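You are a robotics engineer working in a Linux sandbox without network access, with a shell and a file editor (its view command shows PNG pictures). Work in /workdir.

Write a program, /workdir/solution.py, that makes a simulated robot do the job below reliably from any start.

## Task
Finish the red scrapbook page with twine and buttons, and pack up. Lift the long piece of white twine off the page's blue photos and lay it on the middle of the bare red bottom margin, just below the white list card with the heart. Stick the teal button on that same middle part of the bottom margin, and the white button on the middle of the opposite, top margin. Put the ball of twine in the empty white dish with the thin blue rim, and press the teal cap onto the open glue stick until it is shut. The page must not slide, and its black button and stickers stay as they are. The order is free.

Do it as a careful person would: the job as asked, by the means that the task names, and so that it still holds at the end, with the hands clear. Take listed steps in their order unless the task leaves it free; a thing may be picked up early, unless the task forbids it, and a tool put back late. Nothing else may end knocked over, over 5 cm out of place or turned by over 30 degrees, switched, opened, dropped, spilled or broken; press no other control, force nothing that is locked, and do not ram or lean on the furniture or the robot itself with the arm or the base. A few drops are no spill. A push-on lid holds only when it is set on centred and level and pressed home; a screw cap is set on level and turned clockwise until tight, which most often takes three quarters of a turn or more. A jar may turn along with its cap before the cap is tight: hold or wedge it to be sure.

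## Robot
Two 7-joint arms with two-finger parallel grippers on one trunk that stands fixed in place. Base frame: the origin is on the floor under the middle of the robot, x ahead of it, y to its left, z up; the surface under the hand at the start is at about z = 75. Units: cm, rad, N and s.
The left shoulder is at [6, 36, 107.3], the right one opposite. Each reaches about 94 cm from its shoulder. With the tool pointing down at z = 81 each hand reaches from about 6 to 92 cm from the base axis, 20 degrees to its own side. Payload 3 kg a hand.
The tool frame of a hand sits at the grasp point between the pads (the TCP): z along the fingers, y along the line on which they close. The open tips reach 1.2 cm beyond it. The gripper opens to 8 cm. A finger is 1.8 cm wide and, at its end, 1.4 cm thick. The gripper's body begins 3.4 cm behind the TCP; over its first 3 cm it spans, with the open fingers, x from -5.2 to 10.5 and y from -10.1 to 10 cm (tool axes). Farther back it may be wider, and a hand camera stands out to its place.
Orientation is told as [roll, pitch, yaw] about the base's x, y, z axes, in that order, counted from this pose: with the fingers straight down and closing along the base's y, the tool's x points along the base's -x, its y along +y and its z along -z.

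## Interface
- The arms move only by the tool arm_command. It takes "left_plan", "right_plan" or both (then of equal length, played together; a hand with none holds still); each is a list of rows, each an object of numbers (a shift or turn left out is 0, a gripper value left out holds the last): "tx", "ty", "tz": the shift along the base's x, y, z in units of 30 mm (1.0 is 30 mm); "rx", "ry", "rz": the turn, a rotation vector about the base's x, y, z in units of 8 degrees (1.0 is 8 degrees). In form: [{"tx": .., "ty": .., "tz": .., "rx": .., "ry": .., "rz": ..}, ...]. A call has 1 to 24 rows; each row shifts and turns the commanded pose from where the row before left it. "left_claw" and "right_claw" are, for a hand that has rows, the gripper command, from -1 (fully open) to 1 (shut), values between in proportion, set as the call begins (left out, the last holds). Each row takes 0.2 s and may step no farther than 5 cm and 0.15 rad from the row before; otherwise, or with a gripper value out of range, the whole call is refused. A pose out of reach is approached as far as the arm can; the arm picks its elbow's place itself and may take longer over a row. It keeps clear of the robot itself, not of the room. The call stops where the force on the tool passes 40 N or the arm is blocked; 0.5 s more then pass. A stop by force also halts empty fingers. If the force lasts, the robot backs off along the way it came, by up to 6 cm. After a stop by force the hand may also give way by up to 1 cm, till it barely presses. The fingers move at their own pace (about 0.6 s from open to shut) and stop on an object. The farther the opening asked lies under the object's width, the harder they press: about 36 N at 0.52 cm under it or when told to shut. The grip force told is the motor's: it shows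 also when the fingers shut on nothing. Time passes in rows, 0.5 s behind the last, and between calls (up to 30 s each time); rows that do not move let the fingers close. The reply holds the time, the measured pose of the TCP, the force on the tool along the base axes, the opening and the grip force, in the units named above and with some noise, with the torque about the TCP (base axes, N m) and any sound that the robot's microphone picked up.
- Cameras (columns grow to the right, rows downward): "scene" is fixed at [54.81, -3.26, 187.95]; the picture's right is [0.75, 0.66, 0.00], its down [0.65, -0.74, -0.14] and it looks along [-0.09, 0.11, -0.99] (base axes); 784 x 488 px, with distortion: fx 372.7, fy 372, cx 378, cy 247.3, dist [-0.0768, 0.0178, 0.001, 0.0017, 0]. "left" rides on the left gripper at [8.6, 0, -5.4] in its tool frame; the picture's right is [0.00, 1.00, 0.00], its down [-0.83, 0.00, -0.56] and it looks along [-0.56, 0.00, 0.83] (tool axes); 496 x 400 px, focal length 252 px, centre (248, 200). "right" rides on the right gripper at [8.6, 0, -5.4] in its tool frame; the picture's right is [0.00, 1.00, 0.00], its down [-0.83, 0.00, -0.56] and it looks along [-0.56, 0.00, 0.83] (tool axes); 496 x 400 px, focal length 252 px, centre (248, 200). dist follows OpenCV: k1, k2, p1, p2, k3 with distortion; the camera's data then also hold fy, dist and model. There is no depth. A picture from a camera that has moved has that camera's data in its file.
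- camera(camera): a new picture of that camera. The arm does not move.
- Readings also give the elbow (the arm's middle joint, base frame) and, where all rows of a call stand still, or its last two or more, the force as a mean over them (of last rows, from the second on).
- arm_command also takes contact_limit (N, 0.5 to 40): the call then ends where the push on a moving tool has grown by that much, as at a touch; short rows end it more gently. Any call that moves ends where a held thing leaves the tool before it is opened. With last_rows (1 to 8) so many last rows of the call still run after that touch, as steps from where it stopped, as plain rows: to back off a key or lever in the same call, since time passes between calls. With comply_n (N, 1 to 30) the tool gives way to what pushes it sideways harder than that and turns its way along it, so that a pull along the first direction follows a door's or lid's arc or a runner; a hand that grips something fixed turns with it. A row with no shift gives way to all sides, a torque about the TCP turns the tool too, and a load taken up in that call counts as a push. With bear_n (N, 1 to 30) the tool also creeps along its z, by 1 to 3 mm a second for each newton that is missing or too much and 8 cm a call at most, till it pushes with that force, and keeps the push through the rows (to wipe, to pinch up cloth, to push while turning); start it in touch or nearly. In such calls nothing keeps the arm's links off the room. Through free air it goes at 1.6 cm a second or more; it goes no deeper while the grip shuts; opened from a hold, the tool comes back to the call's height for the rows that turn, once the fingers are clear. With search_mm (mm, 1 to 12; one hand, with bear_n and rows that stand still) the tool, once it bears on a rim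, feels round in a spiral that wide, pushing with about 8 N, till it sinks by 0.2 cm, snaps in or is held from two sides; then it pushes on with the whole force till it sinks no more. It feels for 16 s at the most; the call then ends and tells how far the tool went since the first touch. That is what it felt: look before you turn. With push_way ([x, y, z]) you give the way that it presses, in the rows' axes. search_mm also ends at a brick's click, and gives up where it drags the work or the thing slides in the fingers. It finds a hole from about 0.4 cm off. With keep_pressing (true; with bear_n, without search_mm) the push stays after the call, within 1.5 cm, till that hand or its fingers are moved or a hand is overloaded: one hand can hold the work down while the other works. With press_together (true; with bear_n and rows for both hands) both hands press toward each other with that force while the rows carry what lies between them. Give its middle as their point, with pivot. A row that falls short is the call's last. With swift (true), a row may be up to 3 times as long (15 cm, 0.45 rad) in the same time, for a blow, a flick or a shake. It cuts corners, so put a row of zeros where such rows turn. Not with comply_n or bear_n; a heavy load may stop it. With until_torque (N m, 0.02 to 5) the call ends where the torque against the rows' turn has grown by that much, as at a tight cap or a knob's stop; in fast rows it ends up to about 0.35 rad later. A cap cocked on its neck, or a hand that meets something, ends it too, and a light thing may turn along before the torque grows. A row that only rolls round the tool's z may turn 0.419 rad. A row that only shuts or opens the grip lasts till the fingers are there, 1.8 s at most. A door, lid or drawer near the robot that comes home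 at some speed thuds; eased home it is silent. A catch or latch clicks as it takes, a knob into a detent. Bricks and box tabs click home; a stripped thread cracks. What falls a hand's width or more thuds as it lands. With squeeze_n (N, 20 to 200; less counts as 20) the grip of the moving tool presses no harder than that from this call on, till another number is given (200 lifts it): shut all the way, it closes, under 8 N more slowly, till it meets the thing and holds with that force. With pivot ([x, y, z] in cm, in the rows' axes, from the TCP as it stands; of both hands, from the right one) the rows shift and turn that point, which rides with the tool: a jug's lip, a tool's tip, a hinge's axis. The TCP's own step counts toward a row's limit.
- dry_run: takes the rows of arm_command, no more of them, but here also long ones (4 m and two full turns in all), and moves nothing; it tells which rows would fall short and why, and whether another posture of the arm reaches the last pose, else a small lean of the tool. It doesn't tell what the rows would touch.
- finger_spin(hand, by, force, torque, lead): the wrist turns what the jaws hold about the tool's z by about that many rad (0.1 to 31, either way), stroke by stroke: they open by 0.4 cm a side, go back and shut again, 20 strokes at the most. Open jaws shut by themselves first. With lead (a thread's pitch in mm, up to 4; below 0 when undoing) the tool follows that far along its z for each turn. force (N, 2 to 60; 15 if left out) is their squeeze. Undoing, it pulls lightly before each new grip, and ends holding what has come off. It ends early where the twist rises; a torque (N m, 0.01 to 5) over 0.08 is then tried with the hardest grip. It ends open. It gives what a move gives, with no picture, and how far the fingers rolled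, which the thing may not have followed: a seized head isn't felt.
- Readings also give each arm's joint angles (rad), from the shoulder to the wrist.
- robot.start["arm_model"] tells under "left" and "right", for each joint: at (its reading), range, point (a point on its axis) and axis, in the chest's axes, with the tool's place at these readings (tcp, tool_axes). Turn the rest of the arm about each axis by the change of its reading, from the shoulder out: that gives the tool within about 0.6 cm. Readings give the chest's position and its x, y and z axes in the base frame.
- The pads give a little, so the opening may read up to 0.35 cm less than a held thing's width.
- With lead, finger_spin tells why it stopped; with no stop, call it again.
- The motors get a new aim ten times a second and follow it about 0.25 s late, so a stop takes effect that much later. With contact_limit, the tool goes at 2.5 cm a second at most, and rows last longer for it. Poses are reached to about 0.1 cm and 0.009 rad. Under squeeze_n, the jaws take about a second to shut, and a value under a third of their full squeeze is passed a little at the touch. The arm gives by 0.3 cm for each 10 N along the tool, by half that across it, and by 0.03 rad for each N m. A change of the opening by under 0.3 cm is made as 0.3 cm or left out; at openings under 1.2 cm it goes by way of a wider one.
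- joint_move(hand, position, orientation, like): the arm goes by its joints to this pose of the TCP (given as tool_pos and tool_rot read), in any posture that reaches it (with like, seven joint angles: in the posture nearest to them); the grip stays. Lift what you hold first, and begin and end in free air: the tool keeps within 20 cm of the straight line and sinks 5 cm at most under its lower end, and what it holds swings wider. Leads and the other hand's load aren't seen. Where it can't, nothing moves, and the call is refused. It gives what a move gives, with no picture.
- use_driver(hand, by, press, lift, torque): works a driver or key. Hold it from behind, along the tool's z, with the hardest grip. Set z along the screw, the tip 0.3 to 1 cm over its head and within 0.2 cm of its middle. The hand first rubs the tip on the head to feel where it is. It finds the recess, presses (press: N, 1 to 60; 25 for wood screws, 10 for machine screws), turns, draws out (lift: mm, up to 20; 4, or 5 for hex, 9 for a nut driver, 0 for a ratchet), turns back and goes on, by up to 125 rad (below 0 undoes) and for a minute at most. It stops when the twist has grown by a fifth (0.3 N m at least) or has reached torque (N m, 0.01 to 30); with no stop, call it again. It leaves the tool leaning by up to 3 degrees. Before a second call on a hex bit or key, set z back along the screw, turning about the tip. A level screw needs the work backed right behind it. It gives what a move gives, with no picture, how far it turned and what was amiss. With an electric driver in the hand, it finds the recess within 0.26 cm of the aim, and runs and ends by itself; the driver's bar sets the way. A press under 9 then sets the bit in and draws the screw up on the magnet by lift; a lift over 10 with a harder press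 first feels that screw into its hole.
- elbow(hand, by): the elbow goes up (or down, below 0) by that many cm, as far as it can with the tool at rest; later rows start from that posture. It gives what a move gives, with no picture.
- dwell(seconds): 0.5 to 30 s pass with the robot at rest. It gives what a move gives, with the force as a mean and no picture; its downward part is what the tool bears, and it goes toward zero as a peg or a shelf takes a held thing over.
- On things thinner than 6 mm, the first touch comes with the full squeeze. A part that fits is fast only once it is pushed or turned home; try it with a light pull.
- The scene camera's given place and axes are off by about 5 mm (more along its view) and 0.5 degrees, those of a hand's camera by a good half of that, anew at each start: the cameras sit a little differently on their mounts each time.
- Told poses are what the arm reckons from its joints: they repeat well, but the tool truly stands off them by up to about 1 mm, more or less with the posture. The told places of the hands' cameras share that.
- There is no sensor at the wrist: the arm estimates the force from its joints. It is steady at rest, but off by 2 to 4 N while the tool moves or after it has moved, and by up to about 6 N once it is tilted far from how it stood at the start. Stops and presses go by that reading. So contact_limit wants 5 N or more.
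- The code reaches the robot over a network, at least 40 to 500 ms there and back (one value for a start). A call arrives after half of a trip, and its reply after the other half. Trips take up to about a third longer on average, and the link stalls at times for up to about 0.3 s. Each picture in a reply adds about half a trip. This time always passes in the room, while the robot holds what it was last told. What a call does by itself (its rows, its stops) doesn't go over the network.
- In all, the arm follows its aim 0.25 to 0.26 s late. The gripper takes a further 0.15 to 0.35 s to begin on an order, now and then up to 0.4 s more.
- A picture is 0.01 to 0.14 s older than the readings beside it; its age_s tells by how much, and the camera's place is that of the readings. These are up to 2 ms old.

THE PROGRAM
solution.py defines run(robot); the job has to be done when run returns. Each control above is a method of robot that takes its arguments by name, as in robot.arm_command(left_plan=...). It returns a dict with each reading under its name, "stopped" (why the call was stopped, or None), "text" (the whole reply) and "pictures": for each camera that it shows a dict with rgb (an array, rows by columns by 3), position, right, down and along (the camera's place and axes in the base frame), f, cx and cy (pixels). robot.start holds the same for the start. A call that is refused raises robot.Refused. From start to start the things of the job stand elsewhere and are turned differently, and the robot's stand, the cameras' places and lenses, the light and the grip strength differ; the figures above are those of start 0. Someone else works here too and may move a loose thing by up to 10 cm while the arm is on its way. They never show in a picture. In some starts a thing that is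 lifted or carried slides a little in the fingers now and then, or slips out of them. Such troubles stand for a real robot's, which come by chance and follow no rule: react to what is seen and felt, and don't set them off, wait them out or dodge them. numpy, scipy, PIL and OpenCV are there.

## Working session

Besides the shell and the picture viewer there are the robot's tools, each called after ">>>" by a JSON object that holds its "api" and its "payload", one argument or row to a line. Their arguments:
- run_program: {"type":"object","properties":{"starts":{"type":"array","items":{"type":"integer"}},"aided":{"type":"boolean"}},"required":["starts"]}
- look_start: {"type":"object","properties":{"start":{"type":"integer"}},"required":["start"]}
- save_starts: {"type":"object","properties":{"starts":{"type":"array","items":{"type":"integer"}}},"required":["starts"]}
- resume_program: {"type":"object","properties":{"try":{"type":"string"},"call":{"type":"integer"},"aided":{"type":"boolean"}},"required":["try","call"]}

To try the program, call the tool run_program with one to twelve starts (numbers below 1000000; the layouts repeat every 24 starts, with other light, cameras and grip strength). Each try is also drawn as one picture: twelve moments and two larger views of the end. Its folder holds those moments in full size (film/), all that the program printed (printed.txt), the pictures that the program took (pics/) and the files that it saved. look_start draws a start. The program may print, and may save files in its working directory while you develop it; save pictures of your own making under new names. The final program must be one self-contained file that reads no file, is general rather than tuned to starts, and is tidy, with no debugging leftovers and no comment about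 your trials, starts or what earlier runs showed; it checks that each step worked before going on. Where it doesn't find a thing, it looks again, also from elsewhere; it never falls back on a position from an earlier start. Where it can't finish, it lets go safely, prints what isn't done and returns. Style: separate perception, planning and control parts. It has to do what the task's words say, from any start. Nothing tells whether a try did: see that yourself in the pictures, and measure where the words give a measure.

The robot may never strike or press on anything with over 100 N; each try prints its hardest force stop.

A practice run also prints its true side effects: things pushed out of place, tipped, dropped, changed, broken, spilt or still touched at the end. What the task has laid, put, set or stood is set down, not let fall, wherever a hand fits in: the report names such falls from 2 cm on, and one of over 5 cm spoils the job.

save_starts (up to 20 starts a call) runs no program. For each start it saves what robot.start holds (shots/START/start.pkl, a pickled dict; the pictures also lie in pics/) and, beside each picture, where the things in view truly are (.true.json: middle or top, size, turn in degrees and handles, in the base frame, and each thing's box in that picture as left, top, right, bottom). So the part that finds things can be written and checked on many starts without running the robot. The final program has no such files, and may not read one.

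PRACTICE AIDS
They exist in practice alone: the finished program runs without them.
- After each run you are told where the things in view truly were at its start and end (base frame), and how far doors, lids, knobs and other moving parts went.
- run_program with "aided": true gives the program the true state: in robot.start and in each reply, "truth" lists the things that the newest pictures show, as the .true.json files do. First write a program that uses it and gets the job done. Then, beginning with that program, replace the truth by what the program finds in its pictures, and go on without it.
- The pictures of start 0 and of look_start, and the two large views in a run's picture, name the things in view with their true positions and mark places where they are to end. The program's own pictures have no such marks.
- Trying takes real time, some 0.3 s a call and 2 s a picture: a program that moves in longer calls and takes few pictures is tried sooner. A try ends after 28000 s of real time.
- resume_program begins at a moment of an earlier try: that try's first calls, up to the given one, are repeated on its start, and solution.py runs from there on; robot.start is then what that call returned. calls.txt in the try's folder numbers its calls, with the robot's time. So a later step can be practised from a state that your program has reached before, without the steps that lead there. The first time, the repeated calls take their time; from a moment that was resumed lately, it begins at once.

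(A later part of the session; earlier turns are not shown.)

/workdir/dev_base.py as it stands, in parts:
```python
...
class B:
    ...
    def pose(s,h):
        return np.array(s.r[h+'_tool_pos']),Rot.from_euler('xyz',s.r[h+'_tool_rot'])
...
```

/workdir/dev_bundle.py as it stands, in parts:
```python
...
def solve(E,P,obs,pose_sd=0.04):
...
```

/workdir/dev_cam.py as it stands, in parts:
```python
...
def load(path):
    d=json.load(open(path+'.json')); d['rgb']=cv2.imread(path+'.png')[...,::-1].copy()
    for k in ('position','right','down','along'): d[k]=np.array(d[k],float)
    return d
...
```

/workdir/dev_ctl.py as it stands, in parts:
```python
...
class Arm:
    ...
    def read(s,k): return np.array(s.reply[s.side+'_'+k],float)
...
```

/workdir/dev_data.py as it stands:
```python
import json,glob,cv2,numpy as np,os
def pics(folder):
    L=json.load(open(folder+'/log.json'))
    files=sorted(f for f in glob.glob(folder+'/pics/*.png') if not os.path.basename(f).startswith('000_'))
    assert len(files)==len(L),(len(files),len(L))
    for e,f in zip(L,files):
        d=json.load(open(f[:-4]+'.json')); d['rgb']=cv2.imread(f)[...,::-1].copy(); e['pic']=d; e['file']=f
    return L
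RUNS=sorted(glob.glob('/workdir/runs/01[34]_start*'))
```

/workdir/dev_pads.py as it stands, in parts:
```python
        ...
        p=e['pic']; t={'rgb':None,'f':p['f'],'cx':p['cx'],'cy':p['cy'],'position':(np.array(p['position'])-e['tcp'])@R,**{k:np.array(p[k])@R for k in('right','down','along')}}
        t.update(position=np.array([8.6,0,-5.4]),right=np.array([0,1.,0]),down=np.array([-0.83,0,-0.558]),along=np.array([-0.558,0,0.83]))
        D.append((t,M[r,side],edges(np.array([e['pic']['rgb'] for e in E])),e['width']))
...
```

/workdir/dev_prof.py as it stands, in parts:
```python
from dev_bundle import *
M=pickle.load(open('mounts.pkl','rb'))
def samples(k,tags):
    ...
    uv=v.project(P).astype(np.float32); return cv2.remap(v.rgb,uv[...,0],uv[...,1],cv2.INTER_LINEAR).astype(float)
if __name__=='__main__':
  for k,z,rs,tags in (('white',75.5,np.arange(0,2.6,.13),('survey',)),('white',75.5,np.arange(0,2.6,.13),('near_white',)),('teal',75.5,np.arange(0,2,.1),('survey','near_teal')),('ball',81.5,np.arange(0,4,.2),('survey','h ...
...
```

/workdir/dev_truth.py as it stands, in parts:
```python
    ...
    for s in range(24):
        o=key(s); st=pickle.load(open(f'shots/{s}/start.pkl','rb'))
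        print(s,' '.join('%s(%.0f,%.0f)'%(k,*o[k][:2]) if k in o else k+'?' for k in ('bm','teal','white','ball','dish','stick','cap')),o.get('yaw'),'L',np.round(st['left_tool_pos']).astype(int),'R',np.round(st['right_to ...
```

View /workdir/view/a.png

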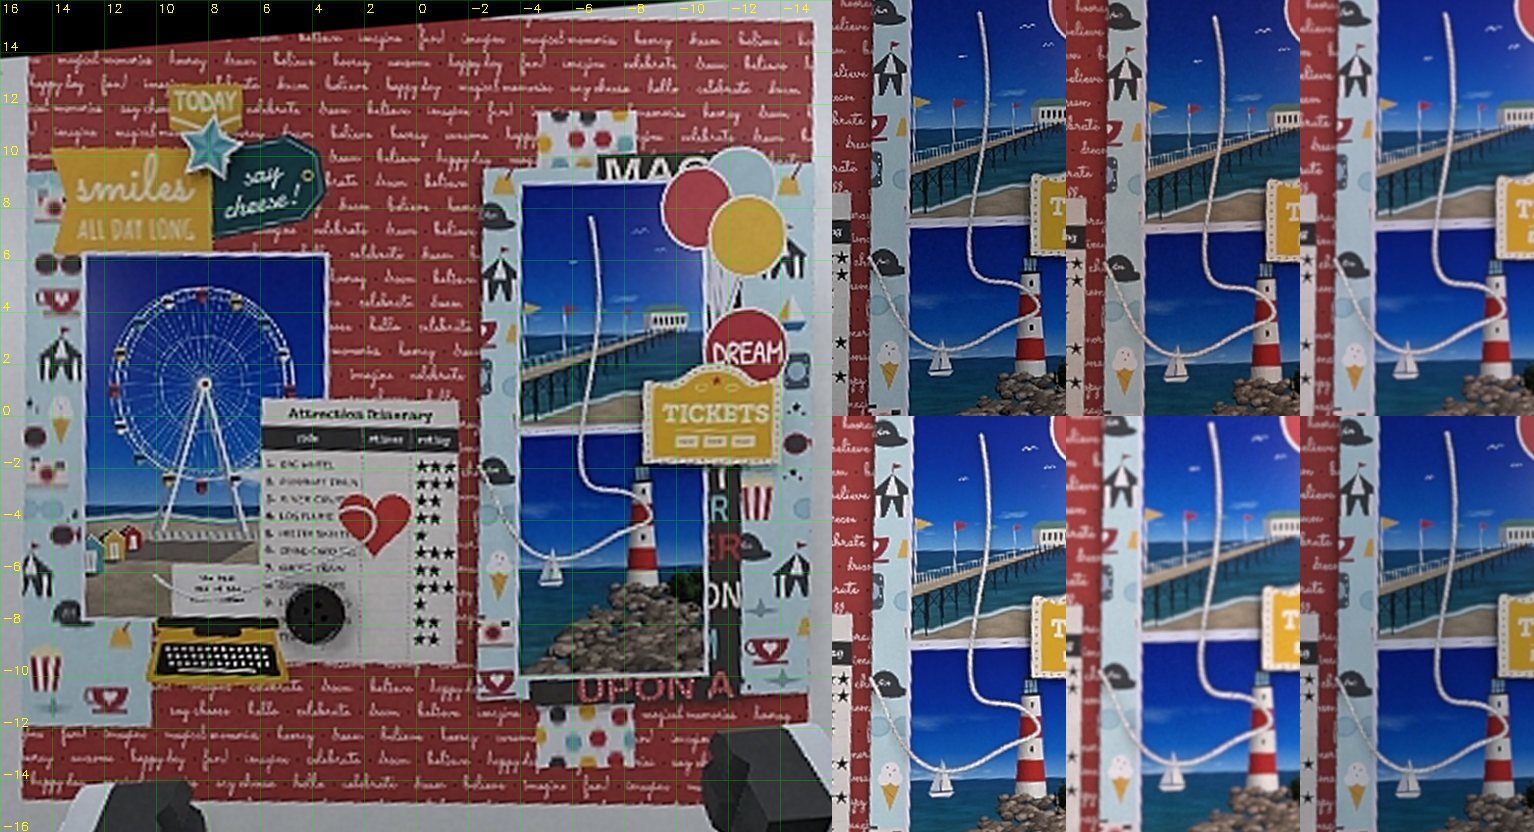

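```bash
cd /workdir && cat > src/0_head.py <<'EOF'
"""Finish the scrapbook page with twine and buttons, and pack up.

The file has four parts: perception (pictures to places), planning (places to hand poses),
control (poses to arm commands) and the job, which uses the three step by step.
Lengths are in cm, angles in rad, and all places are in the robot's base frame.
"""
import itertools
from collections import namedtuple

import cv2
import numpy as np
from scipy.optimize import least_squares
from scipy.spatial.transform import Rotation

TABLE = 75.0            # height of the table top
TIP = 1.2               # the fingertips reach this far beyond the TCP
OPEN = 8.0              # widest opening of a gripper
UP = np.array([0.0, 0.0, 1.0])

Size = namedtuple("Size", "radius height")
SIZES = {
    "ball": Size(3.6, 6.6),
    "dish": Size(5.5, 2.4),
    "stick": Size(1.2, 8.2),
    "cap": Size(1.22, 3.5),
    "teal button": Size(1.15, 0.55),
    "white button": Size(1.5, 0.55),
}
CAP_SEAT = 6.2          # height of the stick's collar, on which the shut cap sits
TWINE_LENGTH = 22.0

# Parts of the page, in its own axes (toward its top, toward its left) from its middle.
Patch = namedtuple("Patch", "middle half")
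PAGE_HALF = 15.25
LIST_CARD = Patch(np.array([-4.5, 2.3]), np.array([4.5, 3.5]))
PHOTOS = Patch(np.array([-0.5, -7.5]), np.array([9.5, 3.5]))
BOTTOM_MARGIN = Patch(np.array([-12.95, 1.3]), np.array([2.2, 5.5]))
TOP_MARGIN = Patch(np.array([13.15, -2.25]), np.array([1.6, 6.0]))


def at(xy, height):
    """The point, or points, at that height over xy."""
    xy = np.asarray(xy, float)[..., :2]
    return np.concatenate([xy, np.full(xy.shape[:-1] + (1,), height)], axis=-1)


def heading(angle):
    """The level unit vector, or vectors, of that angle."""
    return np.stack([np.cos(angle), np.sin(angle)], axis=-1)


def distance(a, b):
    return np.linalg.norm(np.asarray(a, float) - np.asarray(b, float), axis=-1)


def compass(count):
    """So many level unit vectors, evenly spread."""
    return heading(np.arange(count) * 2 * np.pi / count)


def tool_axes(rotation):
    """The tool's x, y and z (columns) for an orientation as the robot counts it."""
    return rotation.as_matrix() @ np.diag([-1.0, 1.0, -1.0])


EOF
cat > src/1_see.py <<'EOF'
# ======================================================================================
# Perception: cameras
# ======================================================================================

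class HandCamera:
    """What is known of a hand's camera: its seat on the hand and its colour cast."""

    # Points of a pad (tool axes, y from its inner face) that make its outline in a picture.
    PAD_INSIDE, PAD_TIP, PAD_HEEL = (-0.17, -0.14, 1.03), (0.63, 0.6, 1.23), (-0.94, 0.6, -0.42)

    def __init__(self, start, side):
        picture = start["pictures"][side]
        tool = tool_axes(Rotation.from_euler("xyz", start[f"{side}_tool_rot"]))
        self.seat = (np.array(picture["position"]) - start[f"{side}_tool_pos"]) @ tool
        self.seat_axes = View.axes_of(picture) @ tool
        self.slip = np.zeros(3)     # true seat less told seat, in the camera's axes
        self.white = np.full(3, 160.0, np.float32)

    def calibrate(self, pictures):
        """Takes white from the table and the true seat from where the open pads show."""
        stack = np.array([p["rgb"] for p in pictures], np.float32)
        pixels = stack[:, :240:3, ::3].reshape(-1, 3)
        brightest = pixels.max(axis=1)
        table = (np.ptp(pixels, axis=1) < 0.3 * brightest) & (brightest > 50) & (brightest < 245)
        if table.any():
            self.white = np.median(pixels[table], axis=0)
        backlit = stack.mean(axis=-1).max(axis=0)

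        def outline(slip):
            self.slip = slip
            view = View(pictures[0], self, OPEN)
            marks = []
            for sign in (-1, 1):
                local = [(x, sign * (y + OPEN / 2), z)
                         for x, y, z in (self.PAD_INSIDE, self.PAD_TIP, self.PAD_HEEL)]
                inside, tip, heel = view.project(view.from_tool(local))
                marks += [inside[0], tip[1], heel[1]]
            return np.array(marks)

        told = outline(np.zeros(3))
        seen = np.r_[self._pad_edges(backlit, *told[:3], 1), self._pad_edges(backlit, *told[3:], -1)]
        fit = least_squares(lambda slip: np.r_[(outline(slip) - seen) / 0.5, slip / 0.3],
                            np.zeros(3), loss="soft_l1")
        trusted = np.abs(fit.fun[:6]).max() < 6
        self.slip = fit.x if trusted else np.zeros(3)
        return trusted

    @staticmethod
    def _pad_edges(grey, inside, tip, heel, inward):
        """The innermost column and the first and last row of a dark pad near those given."""
        zoom = 4
        left, top = int(inside - 20 * inward) - 45, int(tip) - 28
        window = cv2.resize(grey[top:int(heel) + 28, left:left + 90], None, fx=zoom, fy=zoom,
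                            interpolation=cv2.INTER_CUBIC)
        dark = (window < np.percentile(window, (10, 75)).mean()).astype(np.uint8)
        _, labels, stats, _ = cv2.connectedComponentsWithStats(
            cv2.morphologyEx(dark, cv2.MORPH_OPEN, np.ones((9, 9))))
        if len(stats) < 2:
            return np.zeros(3)
        pad = labels == 1 + stats[1:, cv2.CC_STAT_AREA].argmax()
        columns = np.flatnonzero(pad.any(axis=0))
        edge = columns[-1] if inward > 0 else columns[0]
        strip = np.take(pad, edge - inward * np.arange(14 * zoom, 19 * zoom), axis=1, mode="clip")
        first = np.median(strip.argmax(axis=0))
        last = len(pad) - np.median(strip[::-1].argmax(axis=0))
        return np.array([edge + (inward > 0), first, last]) / zoom + (left, top, top) - 0.5


class View:
    """A picture of a hand's camera, with the geometry to measure in it."""

    def __init__(self, picture, camera, opening):
        told = np.array(picture["position"], float)
        self.axes = self.axes_of(picture)
        self.origin = told + camera.slip @ self.axes
        self.focal = picture["f"]
        self.centre = np.array([picture["cx"], picture["cy"]]) - 0.5
        self.tool = self.axes.T @ camera.seat_axes
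        self.tcp = told - self.tool @ camera.seat
        self.colour = np.asarray(picture["rgb"], np.float32) / camera.white
        self.clear = np.ones(self.colour.shape[:2], np.uint8)      # 0 where fingers hide the room
        for sign in (-1, 1):
            pad = list(itertools.product((-1.0, 1.0), (-0.05, 1.55), (-0.6, 1.3)))
            root = list(itertools.product((-1.3, 1.3), (0.0, 3.0), (-3.4,)))
            self.hide(self.from_tool((np.array(pad + root) + (0, opening / 2, 0)) * (1, sign, 1)))

    @staticmethod
    def axes_of(picture):
        return np.array([picture[name] for name in ("right", "down", "along")], float)

    def from_tool(self, points):
        return self.tcp + np.asarray(points, float) @ self.tool.T

    def project(self, points):
        local = (np.asarray(points, float) - self.origin) @ self.axes.T
        return self.focal * local[..., :2] / np.maximum(local[..., 2:], 0.5) + self.centre

    def on_plane(self, pixel, height):
        """Where the ray through a pixel meets the level plane at that height."""
        ray = np.append((np.asarray(pixel) - self.centre) / self.focal, 1.0) @ self.axes
        return (self.origin + ray * (height - self.origin[2]) / min(ray[2], -0.05))[:2]

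    def scale_at(self, point):
        """Pixels to the cm at a point."""
        return self.focal / max((point - self.origin) @ self.axes[2], 0.5)

    def hide(self, points):
        """Marks what lies behind the convex body with these corners as unseen."""
        hull = cv2.convexHull(np.round(self.project(points)).astype(np.int32))
        cv2.fillConvexPoly(self.clear, hull, 0)
        cv2.polylines(self.clear, [hull], True, 0, 3)


class Chart:
    """What a view shows of a level plane, redrawn to scale from straight above."""

    def __init__(self, view, middle, half, height, scale, axes=np.eye(2)):
        self.middle, self.scale, self.axes = np.asarray(middle, float), scale, axes
        self.mid_cell = np.round(np.broadcast_to(half, 2) * scale).astype(int)
        cells = np.moveaxis(np.indices(2 * self.mid_cell + 1), 0, -1)
        self.places = self.place(cells)
        pixels = np.clip(view.project(at(self.places, height)), -9, 9999).astype(np.float32)
        self.colour = cv2.remap(view.colour, pixels, None, cv2.INTER_LINEAR,
                                borderMode=cv2.BORDER_REPLICATE)
        self.seen = cv2.remap(view.clear, pixels, None, cv2.INTER_NEAREST).astype(np.float32)
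        self.light = np.log(np.maximum(self.colour.mean(axis=-1), 0) + 0.03)

    def place(self, cell):
        return self.middle + (np.asarray(cell) - self.mid_cell) / self.scale @ self.axes

    def cell(self, xy):
        return (np.asarray(xy) - self.middle) @ self.axes.T * self.scale + self.mid_cell

    def blur(self, image, sigma):
        return cv2.GaussianBlur(image, (0, 0), sigma * self.scale)

    def shifted(self, image, offset):
        """In each cell, the image's value that far (in the chart's axes) from the cell."""
        matrix = np.float32([[1, 0, -offset[1] * self.scale], [0, 1, -offset[0] * self.scale]])
        return cv2.warpAffine(image, matrix, image.shape[::-1])

    def ring_mean(self, image, inner, outer):
        """In each cell, the mean over what is seen of the ring round it."""
        reach = int(np.ceil(outer * self.scale))
        radius = np.hypot(*np.ogrid[-reach:reach + 1, -reach:reach + 1]) / self.scale
        ring = ((radius >= inner) & (radius <= outer)).astype(np.float32)
        total, count = (cv2.filter2D(part, -1, ring / ring.sum(), borderType=cv2.BORDER_CONSTANT)
                        for part in (image.astype(np.float32) * self.seen, self.seen))
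        return total / np.maximum(count, 0.05)

    def rim(self, image, bright, dark, step, least_seen=0.7):
        """In each cell, how much of the way round it the image falls by `step` between two radii."""
        image = self.blur(image, 0.05)
        votes = count = 0
        for way in compass(32):
            seen = self.shifted(self.seen, way * bright) * self.shifted(self.seen, way * dark)
            fall = self.shifted(image, way * bright) - self.shifted(image, way * dark)
            votes, count = votes + seen * np.clip(fall / step, -1, 1), count + seen
        return votes / np.maximum(count, 32 * least_seen)

    def centre_of(self, image, cell, reach):
        """The middle, finer than a cell, of the image's peak within reach of a cell."""
        near = distance(self.places, self.place(cell)) <= reach
        weight = np.maximum(image[near] - 0.5 * (image[near].max() + np.median(image[near])), 1e-9)
        return weight @ self.places[near] / weight.sum()

    def peaks(self, score, least, apart=2.0, most=4):
        """The cells of the highest separate peaks, with their scores."""
        score = score.copy()
        for _ in range(most):
            cell = np.unravel_index(score.argmax(), score.shape)
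            if score[cell] < least:
                return
            yield cell, float(score[cell])
            score[distance(self.places, self.place(cell)) < apart] = 0


def ramp(value, none, full):
    """0 at `none`, 1 at `full` and beyond."""
    return np.clip((value - none) / (full - none), 0, 1)


def saturation(colour):
    return np.ptp(colour, axis=-1) / (colour.max(axis=-1) + 0.05)


def tealness(colour):
    """About 0 on grey and blue, 0.4 and more on teal, whatever the light."""
    red, green, blue = np.moveaxis(colour, -1, 0)
    return (np.minimum(green, blue) - red - np.abs(green - blue)) / (green + 0.08)


def redness(colour):
    red, green, blue = np.moveaxis(colour, -1, 0)
    return (red - np.maximum(green, blue) - np.abs(green - blue)) / (red + 0.08)


# ======================================================================================
# Perception: the loose things
# ======================================================================================

Sighting = namedtuple("Sighting", "xy score")


def find_ball(view, near, reach, foot=TABLE):
    """The ball shows the dark hole of its core, amid pale and finely wound twine."""
    chart = Chart(view, near, reach + 3.0, foot + SIZES["ball"].height - 0.1, 10)
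    grain = np.abs(chart.light - chart.blur(chart.light, 0.3))
    depth = chart.ring_mean(chart.light, 0.9, 1.4) - chart.ring_mean(chart.light, 0.0, 0.45)
    score = (chart.rim(chart.light, 1.0, 0.35, 0.5)
             * ramp(chart.ring_mean(saturation(chart.colour), 1.0, 3.0), 0.3, 0.2)
             * ramp(chart.ring_mean(grain, 2.2, 3.0), 0.003, 0.01)
             * ramp(chart.ring_mean(chart.light, 2.0, 2.8) - chart.ring_mean(chart.light, 0.9, 1.3),
                    -0.25, -0.1))
    return [Sighting(chart.centre_of(depth, cell, 0.9), value) for cell, value in chart.peaks(score, 0.5)]


def find_dish(view, near, reach, empty=True):
    """The dish shows a thin dark rim round a plain white inside."""
    radius, height = SIZES["dish"]
    chart = Chart(view, near, reach + radius + 0.5, TABLE + height, 8)
    score = chart.rim(chart.light, radius - 0.4, radius - 0.08, 0.12, least_seen=0.4)
    inner = 0.0 if empty else radius - 1.3
    grain = np.abs(chart.light - chart.blur(chart.light, 0.4))
    plain = (ramp(chart.ring_mean(saturation(chart.colour), inner, radius - 0.5), 0.25, 0.15)
             * ramp(chart.ring_mean(grain, inner, radius - 0.8), 0.09, 0.05))
    return [Sighting(chart.centre_of(score, cell, 0.6), value)
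            for cell, value in chart.peaks(score * plain, 0.6)]


def button_holes(chart):
    """In each cell, how well four dark holes in a plain face match, from 0 to 1."""
    reach = int(0.8 * chart.scale)
    places = np.moveaxis(np.mgrid[-reach:reach + 1, -reach:reach + 1], 0, -1) / chart.scale
    face = (np.linalg.norm(places, axis=-1) <= 0.8).astype(np.float32)
    light = chart.light - chart.blur(chart.light, 0.6)
    mean = cv2.filter2D(light, -1, face / face.sum())
    spread = np.sqrt(np.maximum(cv2.filter2D(light ** 2, -1, face / face.sum()) - mean ** 2, 0))
    best = np.zeros_like(light)
    for turn in np.arange(6) * np.pi / 12:
        holes = 0.36 * heading(turn + np.arange(4) * np.pi / 2)
        model = -sum(np.exp(-0.5 * (distance(places, hole) / 0.13) ** 2) for hole in holes)
        model = (model - model[face > 0].mean()) * face
        model /= np.sqrt((model ** 2).sum() * face.sum())
        best = np.maximum(best, cv2.filter2D(light, -1, model.astype(np.float32)))
    return best / np.hypot(spread, 0.008) * cv2.erode(chart.seen, np.ones((reach, reach)))


def find_button(name, view, near, reach, foot=TABLE):
    """A button shows four holes in a round face of its colour."""
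    radius, height = SIZES[name]
    chart = Chart(view, near, reach + 2.5, foot + height - 0.05, 12)
    holes = button_holes(chart)
    if name == "teal button":
        teal = tealness(chart.colour)
        face = (chart.rim(teal, radius - 0.35, radius + 0.45, 0.1, least_seen=0.5)
                * ramp(chart.ring_mean(teal, 0.0, radius - 0.2), 0.1, 0.25))
    else:
        face = (chart.rim(chart.light, radius - 0.45, radius + 0.15, 0.05, least_seen=0.5)
                * ramp(chart.ring_mean(saturation(chart.colour), 0.0, radius - 0.3), 0.25, 0.15))
    score = ramp(holes, 0.2, 0.75) * face
    return [Sighting(chart.centre_of(holes, cell, 0.3), value) for cell, value in chart.peaks(score, 0.45)]


# Stacked cylinders (radius, from, to, whether teal), the farthest from a camera above first.
CAP_SHAPE = [(SIZES["cap"].radius, 0.0, SIZES["cap"].height, True)]
STICK_SHAPE = [(1.18, CAP_SEAT - 0.15, CAP_SEAT + 0.05, True), (0.92, CAP_SEAT, 7.5, True),
               (0.8, 7.5, SIZES["stick"].height, False)]
SHUT_STICK_SHAPE = [(SIZES["cap"].radius, CAP_SEAT - 0.15, CAP_SEAT + SIZES["cap"].height, True)]


def cylinder(foot, axis, radius, low, high):
    """Points on the two end rims of a cylinder."""
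    across = np.linalg.svd(axis[None])[2][1:]
    rim = foot + radius * compass(32) @ across
    return np.vstack([rim + low * axis, rim + high * axis])


def fit_teal(view, shape, pose, guess):
    """Fits the outline of a teal thing. `pose` makes its foot and axis of the unknowns.

    Gives the unknowns and the overlap (0 to 1) of the seen and the drawn outline.
    """
    zoom, unknowns = 4, np.array(guess, float)
    corners = view.project(np.vstack([cylinder(*pose(unknowns), *part[:3]) for part in shape]))
    scale = view.scale_at(pose(unknowns)[0] + shape[0][2] * pose(unknowns)[1])
    limit = np.array(view.clear.shape[::-1])
    low = np.clip(corners.min(axis=0) - 1.5 * scale, 0, limit).astype(int)
    high = np.clip(corners.max(axis=0) + 1.5 * scale, 0, limit).astype(int)
    if (high - low).min() < 8:
        return unknowns, 0.0
    window = np.s_[low[1]:high[1], low[0]:high[0]]
    clear, teal = view.clear[window], ramp(tealness(view.colour[window]), 0.08, 0.32)

    def drawn(values):
        canvas = np.zeros((high - low)[::-1] * zoom, np.uint8)
        for *part, is_teal in shape:
            points = (view.project(cylinder(*pose(values), *part)) - low + 0.5) * zoom - 0.5
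            hull = cv2.convexHull(np.round(np.clip(points, -9999, 9999) * 16).astype(np.int32))
            cv2.fillConvexPoly(canvas, hull, 255 * is_teal, shift=4)
        return cv2.resize(canvas, tuple(high - low), interpolation=cv2.INTER_AREA) / np.float32(255)

    for softness in (0.4, 0.4, 0.2, 0.2, 0.1, 0.1, 0.05, 0.05):
        def soft(image):
            return cv2.GaussianBlur(image * clear, (0, 0), max(softness * scale, 0.8)).ravel()

        slopes = np.stack([soft(drawn(unknowns + step) - drawn(unknowns - step)) / 0.1
                           for step in 0.05 * np.eye(len(unknowns))], axis=1)
        change = np.linalg.solve(slopes.T @ slopes + np.eye(len(unknowns)),
                                 slopes.T @ soft(teal - drawn(unknowns)))
        unknowns += np.clip(change, -0.5, 0.5)
    model = drawn(unknowns)
    around = clear * cv2.dilate(model, np.ones((2 * int(0.5 * scale) + 1,) * 2))
    union = max((np.maximum(model, teal) * around).sum(), 0.5 * model.sum(), 1.0)
    return unknowns, float((np.minimum(model, teal) * clear).sum() / union)


def teal_blobs(view, height, near, reach):
    """The places, at that height, of the teal blobs that may be a cap or a collar."""
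    teal = (cv2.GaussianBlur(tealness(view.colour), (0, 0), 0.8) > 0.22).astype(np.uint8) * view.clear
    _, _, stats, middles = cv2.connectedComponentsWithStats(teal)
    for area, middle in zip(stats[1:, cv2.CC_STAT_AREA], middles[1:]):
        xy = view.on_plane(middle, height)
        if distance(xy, near) < reach + 1 and 1.0 < area / view.scale_at(at(xy, height)) ** 2 < 30:
            yield xy


def find_upright(shape, view, near, reach):
    """An upright thing on the table with teal parts of that shape."""
    height = TABLE + (shape[0][1] + max(part[2] for part in shape if part[3])) / 2
    fits = [fit_teal(view, shape, lambda xy: (at(xy, TABLE), UP), guess)
            for guess in teal_blobs(view, height, near, reach)]
    return [Sighting(*fit) for fit in fits if fit[1] > 0.5]


def find(name, view, near, reach):
    """All sightings of a loose thing on the table within reach of a place, the best first."""
    if name == "ball":
        found = find_ball(view, near, reach)
    elif name == "dish":
        found = find_dish(view, near, reach)
    elif name in ("cap", "stick"):
        found = find_upright(CAP_SHAPE if name == "cap" else STICK_SHAPE, view, near, reach)
    else:
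        found = find_button(name, view, near, reach)
    return sorted((s for s in found if distance(s.xy, near) <= reach), key=lambda s: -s.score)


EOF
cat > dev_build.sh <<'EOF'
#!/bin/bash
cd /workdir; cat src/[0-9]_*.py > built.py
EOF
chmod +x dev_build.sh; ./dev_build.sh; cat > dev_eval.py <<'EOF'
import sys,time,pickle,collections
from dev_data import *
import built as B
np.set_printoptions(precision=2,suppress=True,linewidth=200)
def cameras(r,L):
    out={}
    for side in('left','right'):
        st=pickle.load(open('/workdir/shots/%d/start.pkl'%(int(r.split('start')[-1])%24),'rb'))
        c=B.HandCamera(st,side); ok=c.calibrate([e['pic'] for e in L if e['side']==side and e['tag']=='survey']); out[side]=c
        if not ok: print('calib failed',r,side)
    return out
NAMES={'ball':'ball','dish':'dish','stick':'stick','cap':'cap','teal':'teal button','white':'white button'}
if __name__=='__main__':
    M=pickle.load(open('mounts.pkl','rb')); res=collections.defaultdict(list); fp=collections.defaultdict(list); T=collections.Counter()
    for r in RUNS[2:]:
        L=pics(r); C=cameras(r,L)
        for e in L:
            if e['tag'] in('calib','page','twine'): continue
            v=B.View(e['pic'],C[e['side']],8.0)
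            for k,n in NAMES.items():
                if len(sys.argv)>1 and k not in sys.argv[1:]: continue
                if e['tag']!='survey' and not e['tag'].endswith(k): continue
                p=np.array((e['key'] if k in e['key'] else L[8]['key'] if k in L[8]['key'] else L[-1]['key'])[k])
                near,reach=(v.origin[:2]-[6,0],28) if e['tag']=='survey' else (v.tcp[:2],13)
                t=time.time(); S=B.find(n,v,near,reach); T[k,e['tag']]=max(T[k,e['tag']],time.time()-t)
                hit=[s for s in S if B.distance(s.xy,p[:2])<1]; uv=v.project(p)
                vis=40<uv[0]<456 and 40<uv[1]<240 and B.distance(p[:2],near)<reach
                if hit: res[k,e['tag']].append([hit[0].score,*(hit[0].xy-p[:2])])
                elif vis: print('MISS',k,e['file'][-26:],e['tag'],uv)
                fp[k]+=[(round(s.score,2),e['file'][-22:-4],tuple(np.round(s.xy).astype(int).tolist())) for s in S if B.distance(s.xy,p[:2])>=1]
    for k,a in sorted(res.items()):
        a=np.array(a); print(k,len(a),'score',np.percentile(a[:,0],[0,10,50]),'bias',a[:,1:].mean(0),'sd',a[:,1:].std(0),'max %.2f'%np.abs(a[:,1:]).max(),'t %.2f'%T[k])
    for k,a in fp.items(): print('FP',k,len(a),sorted(a)[::-1][:6])
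EOF
time python3 dev_eval.py
```

```text
MISS teal start28/pics/055_right.png survey [411.54  51.37]
MISS stick start35/pics/052_right.png survey [279.27 170.43]
MISS teal start36/pics/053_right.png survey [426.21 119.02]
('ball', 'hover_ball') 12 score [1. 1. 1.] bias [-0.09  0.05] sd [0.11 0.14] max 0.27 t 0.12
('ball', 'near_ball') 12 score [1. 1. 1.] bias [-0.03  0.07] sd [0.18 0.19] max 0.38 t 0.12
('ball', 'survey') 34 score [0.98 1.   1.  ] bias [ 0.13 -0.03] sd [0.19 0.18] max 0.62 t 0.38
('cap', 'hover_cap') 12 score [0.77 0.78 0.8 ] bias [0.03 0.04] sd [0.14 0.12] max 0.26 t 0.01
('cap', 'near_cap') 12 score [0.76 0.79 0.85] bias [-0.    0.03] sd [0.14 0.09] max 0.24 t 0.02
('cap', 'survey') 46 score [0.74 0.78 0.84] bias [0.1  0.11] sd [0.11 0.16] max 0.45 t 0.02
('dish', 'hover_dish') 12 score [0.65 0.66 0.83] bias [-0.14  0.03] sd [0.09 0.09] max 0.37 t 0.08
('dish', 'near_dish') 12 score [0.65 0.66 0.76] bias [-0.16  0.02] sd [0.07 0.1 ] max 0.31 t 0.08
('dish', 'survey') 33 score [0.67 0.78 0.93] bias [-0.09  0.  ] sd [0.12 0.11] max 0.37 t 0.22
('stick', 'hover_stick') 12 score [0.69 0.71 0.75] bias [-0.05 -0.02] sd [0.1  0.13] max 0.25 t 0.02
('stick', 'near_stick') 12 score [0.7  0.77 0.82] bias [-0.07 -0.06] sd [0.11 0.14] max 0.29 t 0.03
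('stick', 'survey') 39 score [0.61 0.66 0.77] bias [0.12 0.03] sd [0.12 0.18] max 0.47 t 0.04
('teal', 'hover_teal') 12 score [0.78 0.79 0.82] bias [-0.07  0.01] sd [0.08 0.1 ] max 0.26 t 0.10
('teal', 'near_teal') 12 score [0.69 0.77 0.8 ] bias [-0.09  0.03] sd [0.08 0.11] max 0.25 t 0.11
('teal', 'survey') 33 score [0.51 0.64 0.81] bias [0.03 0.01] sd [0.18 0.15] max 0.81 t 0.40
('white', 'hover_white') 12 score [0.88 0.89 0.96] bias [-0.03  0.01] sd [0.1  0.12] max 0.21 t 0.14
('white', 'near_white') 12 score [0.78 0.8  0.9 ] bias [-0.04 -0.  ] sd [0.09 0.11] max 0.25 t 0.12
('white', 'survey') 45 score [0.65 0.8  0.98] bias [0.02 0.04] sd [0.13 0.15] max 0.38 t 0.50
FP ball 379 [(1.0, 't35/pics/057_right', (60, -4)), (1.0, 'rt36/pics/011_left', (60, 14)), (1.0, 'rt36/pics/011_left', (60, 2)), (1.0, 'rt35/pics/011_left', (61, 9)), (1.0, 'rt34/pics/011_left', (60, 10)), (1.0, 'rt34/pics/003_left', (54, 41))]
FP dish 24 [(0.71, 'rt33/pics/006_left', (15, 36)), (0.7, 'rt29/pics/006_left', (16, 41)), (0.69, 'rt35/pics/006_left', (15, 44)), (0.65, 'rt31/pics/006_left', (16, 42)), (0.63, 'rt35/pics/006_left', (15, 42)), (0.63, 'rt27/pics/008_left', (15, 0))]
FP stick 39 [(0.76, 'rt29/pics/003_left', (38, 22)), (0.76, 'rt26/pics/003_left', (35, 25)), (0.75, 't26/pics/056_right', (35, 15)), (0.75, 'rt29/pics/006_left', (35, 22)), (0.68, 't26/pics/053_right', (32, 15)), (0.64, 'rt32/pics/008_left', (44, 6))]
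FP cap 10 [(0.85, 't35/pics/050_right', (30, -28)), (0.77, 't30/pics/050_right', (31, -13)), (0.74, 't37/pics/055_right', (31, -28)), (0.71, 't30/pics/084_right', (36, -16)), (0.7, 't30/pics/058_right', (31, -18)), (0.66, 't37/pics/048_right', (31, -22))]
FP teal 0 []
FP white 61 [(0.79, 't31/pics/056_right', (61, 3)), (0.79, 't28/pics/055_right', (61, 3)), (0.77, 'rt30/pics/011_left', (61, 4)), (0.77, 'rt27/pics/011_left', (61, 3)), (0.76, 't33/pics/056_right', (67, 3)), (0.76, 't31/pics/056_right', (67, 3))]
real	2m21.780s
user	2m56.154s
sys	0m7.174s
```

```bash
cd /workdir && python3 - <<'EOF'
from dev_eval import *
from scipy.spatial.transform import Rotation
M=pickle.load(open('mounts.pkl','rb'))
S=[]
for s in range(24):
    st=pickle.load(open(f'shots/{s}/start.pkl','rb'))
    for side in('left','right'):
        c=B.HandCamera(st,side); S.append(np.r_[c.seat,c.seat_axes[2]])
print(np.round(np.mean(S,0),4).tolist(),np.round(np.std(S,0),4).tolist())
for r in RUNS[2:]:
    L=pics(r); C=cameras(r,L)
    for side,ks in(('left',('teal','ball')),('right',('white','cap','stick'))):
        m=M[r,side]; out=[]
        for use in (0,1):
          for e in L:
            for k in ks:
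                if e['tag']=='near_'+k:
                    v=B.View(e['pic'],C[side],8.0)
                    if use: v.origin=np.array(e['pic']['position'])+m[:3]@v.axes; v.axes=Rotation.from_rotvec(m[3:]).as_matrix()@v.axes
                    p=np.array(e['key'][k]); f=B.find(NAMES[k],v,p[:2],2)
                    out.append(str(f[0].xy-p[:2]) if f else '-')
          out.append('|')
        print(r[-2:],side[0],C[side].slip-m[:3],' '.join(out))
EOF
```

```text
[8.6243, 0.0037, -5.3598, -0.5625, -0.0002, 0.8268] [0.0699, 0.0594, 0.0215, 0.0008, 0.001, 0.0006]
26 l [-0.06 -0.13  0.06] [-0.07 -0.25] [-0.16 -0.18] | [-0.04 -0.14] [-0.11 -0.06] |
26 r [0.09 0.11 0.03] [0.05 0.  ] [0.06 0.07] [ 0.06 -0.05] | [ 0.12 -0.16] [ 0.14 -0.09] [ 0.11 -0.22] |
27 l [-0.03 -0.05  0.06] [-0.04  0.17] [-0.08 -0.01] | [0.01 0.13] [-0.03  0.  ] |
27 r [ 0.07  0.   -0.03] [-0.08  0.  ] [-0.08  0.05] [-0.06  0.23] | [ 0.05 -0.02] [0.06 0.03] [-0.1   0.11] |
28 l [ 0.04  0.07 -0.03] [ 0.05 -0.3 ] [ 0.07 -0.08] | [-0.03 -0.34] [ 0.04 -0.03] |
28 r [ 0.15 -0.06 -0.04] [0.04 0.12] [0.12 0.09] [-0.01 -0.07] | [0.12 0.04] [0.22 0.02] [ 0.11 -0.07] |
29 l [-0.07 -0.01  0.02] [-0.11 -0.07] [-0.07  0.01] | [-0.09 -0.04] [-0.05  0.01] |
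29 r [0.08 0.04 0.07] [0.02 0.15] [0.2  0.13] [-0.06  0.05] | [0.03 0.01] [0.07 0.08] [-0.03 -0.08] |
30 l [ 0.04 -0.04  0.01] [0.   0.24] [-0.04  0.08] | [-0.03  0.26] [-0.08  0.07] |
30 r [-0.13 -0.14 -0.08] [-0.06 -0.13] [0.04 0.01] [-0.14 -0.07] | [ 0.02 -0.1 ] [ 0.11 -0.04] [-0.05 -0.04] |
31 l [-0.02 -0.04 -0.03] [-0.17  0.09] [-0.13 -0.04] | [-0.11  0.08] [-0.1   0.01] |
31 r [ 0.06 -0.08 -0.03] [-0.09 -0.04] [-0.02 -0.03] [-0.17 -0.2 ] | [-0.04 -0.06] [ 0.03 -0.04] [-0.11 -0.19] |
32 l [-0.01 -0.01 -0.14] [-0.03  0.28] [-0.11  0.14] | [-0.04  0.2 ] [-0.07  0.03] |
32 r [0.06 0.14 0.06] [0.09 0.12] [0.13 0.11] [0.09 0.08] | [0.02 0.01] [0.02 0.05] [-0.05  0.1 ] |
33 l [-0.07 -0.02 -0.01] [-0.25 -0.07] [-0.25 -0.05] | [-0.16 -0.06] [-0.14 -0.04] |
33 r [ 0.1   0.02 -0.04] [-0.04 -0.01] [-0.05  0.12] [-0.02 -0.13] | [0.13 0.01] [0.1  0.03] [ 0.14 -0.11] |
34 l [ 0.06 -0.08  0.01] [-0.03  0.18] [-0.06  0.16] | [-0.06  0.11] [-0.04  0.09] |
34 r [-0.14 -0.04  0.05] [-0.09 -0.19] [-0.16 -0.16] [-0.12 -0.26] | [-0.18 -0.14] [-0.18 -0.06] [-0.21 -0.21] |
35 l [-0.04 -0.04  0.06] [0.39 0.15] [0.03 0.17] | [0.37 0.17] [0.04 0.18] |
35 r [ 0.   -0.11 -0.05] [-0.25 -0.08] [-0.2  -0.04] [-0.2  -0.29] | [-0.15 -0.07] [-0.1  -0.04] [-0.14 -0.21] |
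36 l [-0.01 -0.   -0.04] [-0.3   0.09] [-0.18 -0.04] | [-0.25  0.08] [-0.12 -0.03] |
36 r [-0.05  0.07 -0.02] [0.04 0.14] [0.15 0.14] [0.03 0.06] | [-0.02 -0.  ] [0.06 0.01] [-0.09 -0.03] |
37 l [ 0.03 -0.04  0.  ] [0.24 0.32] [-0.05  0.17] | [0.22 0.22] [0.   0.08] |
37 r [-0.04  0.    0.1 ] [-0.15 -0.14] [-0.24 -0.07] [-0.29 -0.02] | [-0.24 -0.06] [-0.21  0.04] [-0.32  0.06] |
```

```bash
cd /workdir && sed -i "s/down=np.array(\[-0.83,0,-0.558\]),along=np.array(\[-0.558,0,0.83\])/down=np.array([-0.8268,0,-0.5625]),along=np.array([-0.5625,0,0.8268])/; s/position=np.array(\[8.6,0,-5.4\])/position=np.array([8.6,0,-5.37])/" dev_pads.py && python3 dev_pads.py | sed -n '2p;31p' | cut -c1-200; python3 - <<'EOF'
from dev_eval import *
rows=[]
for s,f,k in ((35,'050_right','stick'),(35,'052_right','stick'),(30,'050_right','stick'),(29,'003_left','teal'),(27,None,'stick'),(33,None,'stick'),(27,None,'cap'),(33,None,'cap')):
    r='/workdir/runs/014_start%d'%s; L=pics(r); C=cameras(r,L)
    e=[e for e in L if (f and f in e['file']) or (not f and e['tag']=='near_'+k)][0]; v=B.View(e['pic'],C[e['side']],8.0); p=np.array(L[-1]['key'][k])
    uv=v.project(p+[0,0,2*(k=='stick')]); h=int(v.scale_at(p)*4.5)
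    t=B.tealness(v.colour); lin=t*(v.colour[...,1]+0.08)
    c=[cv2.getRectSubPix(a.astype(np.float32),(2*h,2*h),tuple(map(float,uv))) for a in (v.colour*170*(0.6+0.4*v.clear[...,None]),np.dstack([t*400]*3),np.dstack([lin*800]*3))]
    rows.append(np.vstack([cv2.resize(np.clip(a,0,255).astype(np.uint8),(190,190),interpolation=cv2.INTER_NEAREST) for a in c]))
cv2.imwrite('view/a.png',np.hstack(rows)[...,::-1])
EOF
```

```text
[-0.17  3.86  1.03  0.6   1.21 -0.96 -0.45]
[0.48 0.81 1.28 0.58 1.18 1.3 ]
```

View /workdir/view/a.png

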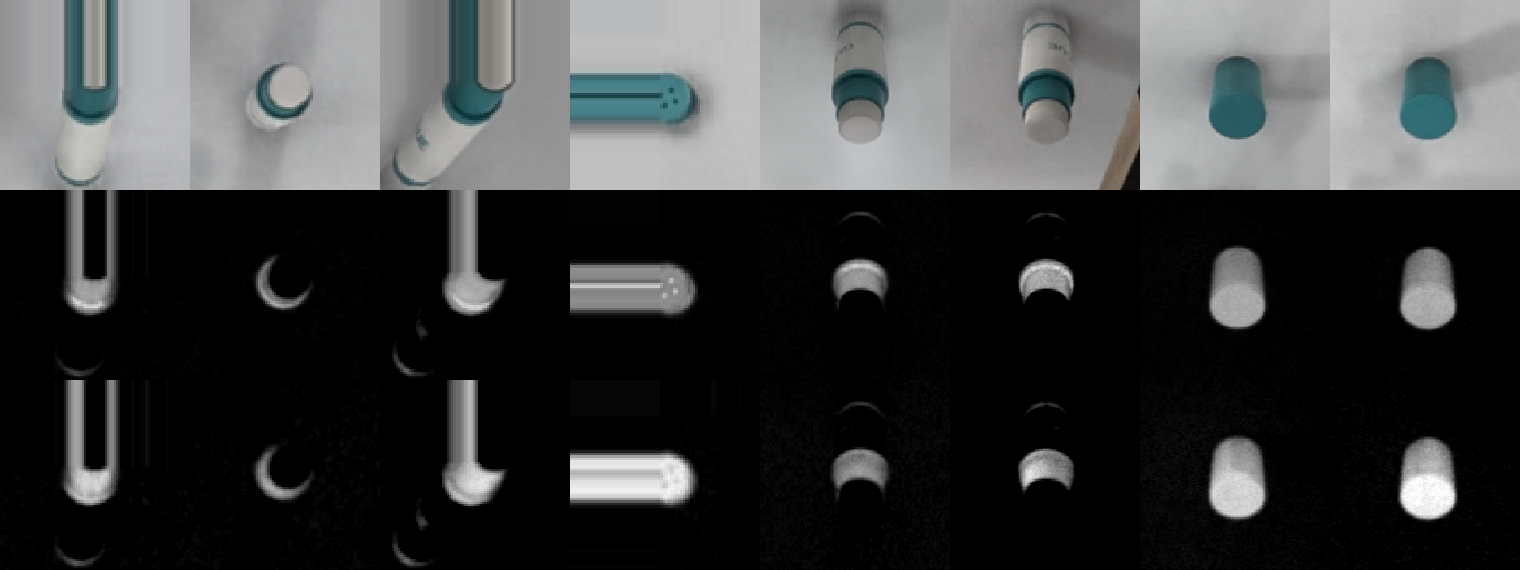

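```bash
cd /workdir && python3 - <<'EOF'
import re
s=open('src/1_see.py').read()
a=s.index('    # Points of a pad'); b=s.index('    def calibrate')
s=s[:a]+'''    SEAT = np.array([8.6, 0.0, -5.37])
    SEAT_AXES = np.array([[0.0, 1.0, 0.0], [-0.8268, 0.0, -0.5625], [-0.5625, 0.0, 0.8268]])
    # Points of a pad (tool axes, y from its inner face) that make its outline in a picture.
    PAD_INSIDE, PAD_TIP, PAD_HEEL = (-0.17, -0.14, 1.03), (0.6, 0.6, 1.21), (-0.96, 0.6, -0.45)

    def __init__(self):
        self.slip = np.zeros(3)     # true seat less told seat, in the camera's axes
        self.white = np.full(3, 160.0, np.float32)

'''+s[b:]
s=s.replace('camera.seat_axes','camera.SEAT_AXES').replace('camera.seat','camera.SEAT')
s=s.replace('self.axes = self.axes_of(picture)','self.axes = np.array([picture[name] for name in ("right", "down", "along")], float)')
a=s.index('    @staticmethod\n    def axes_of'); b=s.index('    def from_tool'); s=s[:a]+s[b:]
a=s.index('def find_ball'); b=s.index('def button_holes')
s=s[:a]+'''def find_ball(view, near, reach, foot=TABLE):
    """The ball shows the dark hole of its even core, amid pale and finely wound twine."""
    chart = Chart(view, near, reach + 3.0, foot + SIZES["ball"].height - 0.1, 10)
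    core = chart.ring_mean(chart.light, 0.9, 1.3)
    uneven = np.sqrt(np.maximum(chart.ring_mean(chart.light ** 2, 0.9, 1.3) - core ** 2, 0))
    grain = chart.ring_mean(np.abs(chart.light - chart.blur(chart.light, 0.3)), 2.0, 2.8)
    score = (chart.rim(chart.light, 0.95, 0.35, 0.5, least_seen=0.9)
             * ramp(uneven, 0.25, 0.15)
             * ramp(chart.ring_mean(saturation(chart.colour), 1.0, 2.8), 0.25, 0.17)
             * ramp(grain, 0.003, 0.01)
             * ramp(chart.ring_mean(chart.light, 2.0, 2.8) - core, -0.25, -0.1))
    edge = chart.ring_mean(chart.light, 0.66, 0.9) - chart.ring_mean(chart.light, 0.42, 0.66)
    return [Sighting(chart.centre_of(edge, cell, 0.6), value) for cell, value in chart.peaks(score, 0.6)]


def find_dish(view, near, reach, least_seen=0.85, empty=True):
    """The dish shows a thin dark rim round a plain white inside."""
    radius, height = SIZES["dish"]
    chart = Chart(view, near, reach + radius + 0.5, TABLE + height, 8)
    inward = chart.rim(chart.light, radius - 0.4, radius - 0.08, 0.1, least_seen, worst=0)
    outward = chart.rim(chart.light, radius + 0.25, radius - 0.08, 0.1, least_seen, worst=0)
    inner = 0.0 if empty else radius - 1.3
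    grain = np.abs(chart.light - chart.blur(chart.light, 0.4))
    plain = (ramp(chart.ring_mean(saturation(chart.colour), inner, radius - 0.5), 0.25, 0.15)
             * ramp(chart.ring_mean(grain, inner, radius - 0.8), 0.07, 0.04)
             * ramp(chart.ring_mean(chart.light, inner, radius - 0.5), -1.2, -0.8))
    score = (inward + 0.3 * outward) * plain
    return [Sighting(chart.centre_of(score, cell, 0.6), min(value, 1.0))
            for cell, value in chart.peaks(score, 0.65)]


'''+s[b:]
s=s.replace('def rim(self, image, bright, dark, step, least_seen=0.7):','def rim(self, image, bright, dark, step, least_seen, worst=-1):').replace('np.clip(fall / step, -1, 1)','np.clip(fall / step, worst, 1)')
s=s.replace('''* ramp(chart.ring_mean(saturation(chart.colour), 0.0, radius - 0.3), 0.25, 0.15))''','''* ramp(chart.ring_mean(saturation(chart.colour), 0.0, radius - 0.3), 0.2, 0.12)
                * ramp(chart.ring_mean(np.abs(chart.light - chart.blur(chart.light, 0.25)), 0.75, 1.1),
                       0.07, 0.04))''')
s=s.replace('ramp(tealness(view.colour[window]), 0.08, 0.32)','ramp(tealness(view.colour[window]), 0.07, 0.27)')
s=s.replace('and 1.0 < area','and 0.4 < area')
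s=s.replace('''    return [Sighting(*fit) for fit in fits if fit[1] > 0.5]''','''    return [Sighting(xy, overlap) for xy, overlap in fits
            if overlap > 0.55 and view.frames(cylinder(at(xy, TABLE), UP, *shape[0][:3]))]''')
s=s.replace('''    def hide(self''','''    def frames(self, points):
        """Whether all these points lie within the picture."""
        pixels = self.project(points)
        return bool(((pixels > 3) & (pixels < np.array(self.clear.shape[::-1]) - 4)).all())

    def hide(self''')
open('src/1_see.py','w').write(s)
s=open('dev_eval.py').read()
s=s.replace("""        st=pickle.load(open('/workdir/shots/%d/start.pkl'%(int(r.split('start')[-1])%24),'rb'))\n""","").replace("B.HandCamera(st,side)","B.HandCamera()")
open('dev_eval.py','w').write(s)
EOF
./dev_build.sh; (python3 dev_eval.py ball dish stick cap > /tmp/e1.txt 2>&1 &) ; python3 dev_eval.py teal white > /tmp/e2.txt 2>&1; sleep 5; cat /tmp/e1.txt /tmp/e2.txt
```

```text
MISS ball _start27/pics/032_left.png near_ball [244.61 196.5 ]
('ball', 'hover_ball') 12 score [1. 1. 1.] bias [-0.05  0.04] sd [0.07 0.08] max 0.19 t 0.16
('ball', 'near_ball') 11 score [1. 1. 1.] bias [-0.05  0.04] sd [0.1  0.14] max 0.30 t 0.15
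('ball', 'survey') 34 score [0.78 1.   1.  ] bias [ 0.03 -0.02] sd [0.1  0.13] max 0.34 t 0.50
('cap', 'hover_cap') 12 score [0.83 0.84 0.86] bias [0.07 0.01] sd [0.13 0.08] max 0.30 t 0.01
('cap', 'near_cap') 12 score [0.86 0.87 0.9 ] bias [0.04 0.01] sd [0.13 0.05] max 0.26 t 0.02
('cap', 'survey') 45 score [0.81 0.83 0.89] bias [0.11 0.08] sd [0.12 0.12] max 0.38 t 0.04
('dish', 'hover_dish') 12 score [1. 1. 1.] bias [-0.12  0.02] sd [0.07 0.07] max 0.29 t 0.14
('dish', 'near_dish') 12 score [0.95 0.95 1.  ] bias [-0.13  0.02] sd [0.05 0.08] max 0.21 t 0.13
('dish', 'survey') 32 score [0.69 0.76 1.  ] bias [-0.07 -0.  ] sd [0.11 0.1 ] max 0.31 t 0.45
('stick', 'hover_stick') 12 score [0.75 0.77 0.81] bias [-0.02 -0.02] sd [0.12 0.08] max 0.30 t 0.03
('stick', 'near_stick') 12 score [0.74 0.83 0.87] bias [-0.04 -0.05] sd [0.13 0.1 ] max 0.34 t 0.03
('stick', 'survey') 32 score [0.67 0.7  0.82] bias [0.11 0.02] sd [0.11 0.15] max 0.36 t 0.06
FP ball 66 [(0.91, 'rt30/pics/003_left', (61, 23)), (0.9, 'rt32/pics/004_left', (65, 23)), (0.89, 'rt31/pics/003_left', (61, 23)), (0.88, 'rt26/pics/003_left', (66, 40)), (0.87, 'rt37/pics/003_left', (69, 36)), (0.86, 'rt36/pics/031_left', (28, 13))]
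FP dish 0 []
FP stick 20 [(0.66, 'rt32/pics/008_left', (44, 6)), (0.62, 'rt26/pics/006_left', (32, 25)), (0.6, 't34/pics/058_right', (37, 5)), (0.6, 'rt35/pics/011_left', (38, 4)), (0.59, 't37/pics/087_right', (41, -27)), (0.59, 't35/pics/057_right', (37, -1))]
FP cap 2 [(0.56, 't32/pics/053_right', (45, 4)), (0.55, 'rt29/pics/008_left', (34, 17))]
MISS teal start36/pics/053_right.png survey [425.94 119.78]
('teal', 'hover_teal') 12 score [0.71 0.76 0.81] bias [-0.07  0.02] sd [0.08 0.07] max 0.24 t 0.15
('teal', 'near_teal') 12 score [0.73 0.74 0.8 ] bias [-0.08  0.03] sd [0.07 0.08] max 0.22 t 0.14
('teal', 'survey') 34 score [0.46 0.6  0.8 ] bias [ 0.04 -0.01] sd [0.19 0.13] max 0.93 t 0.56
('white', 'hover_white') 12 score [0.78 0.85 0.97] bias [ 0.02 -0.02] sd [0.12 0.08] max 0.23 t 0.17
('white', 'near_white') 12 score [0.67 0.82 0.91] bias [ 0.01 -0.03] sd [0.11 0.07] max 0.23 t 0.17
('white', 'survey') 44 score [0.64 0.83 0.98] bias [0.04 0.02] sd [0.13 0.12] max 0.48 t 0.68
FP teal 0 []
FP white 5 [(0.61, 'rt30/pics/003_left', (71, 46)), (0.51, 't36/pics/048_right', (35, -14)), (0.47, 'rt30/pics/011_left', (61, 5)), (0.46, 't30/pics/058_right', (35, -17)), (0.46, 'rt31/pics/010_left', (61, 5))]
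```

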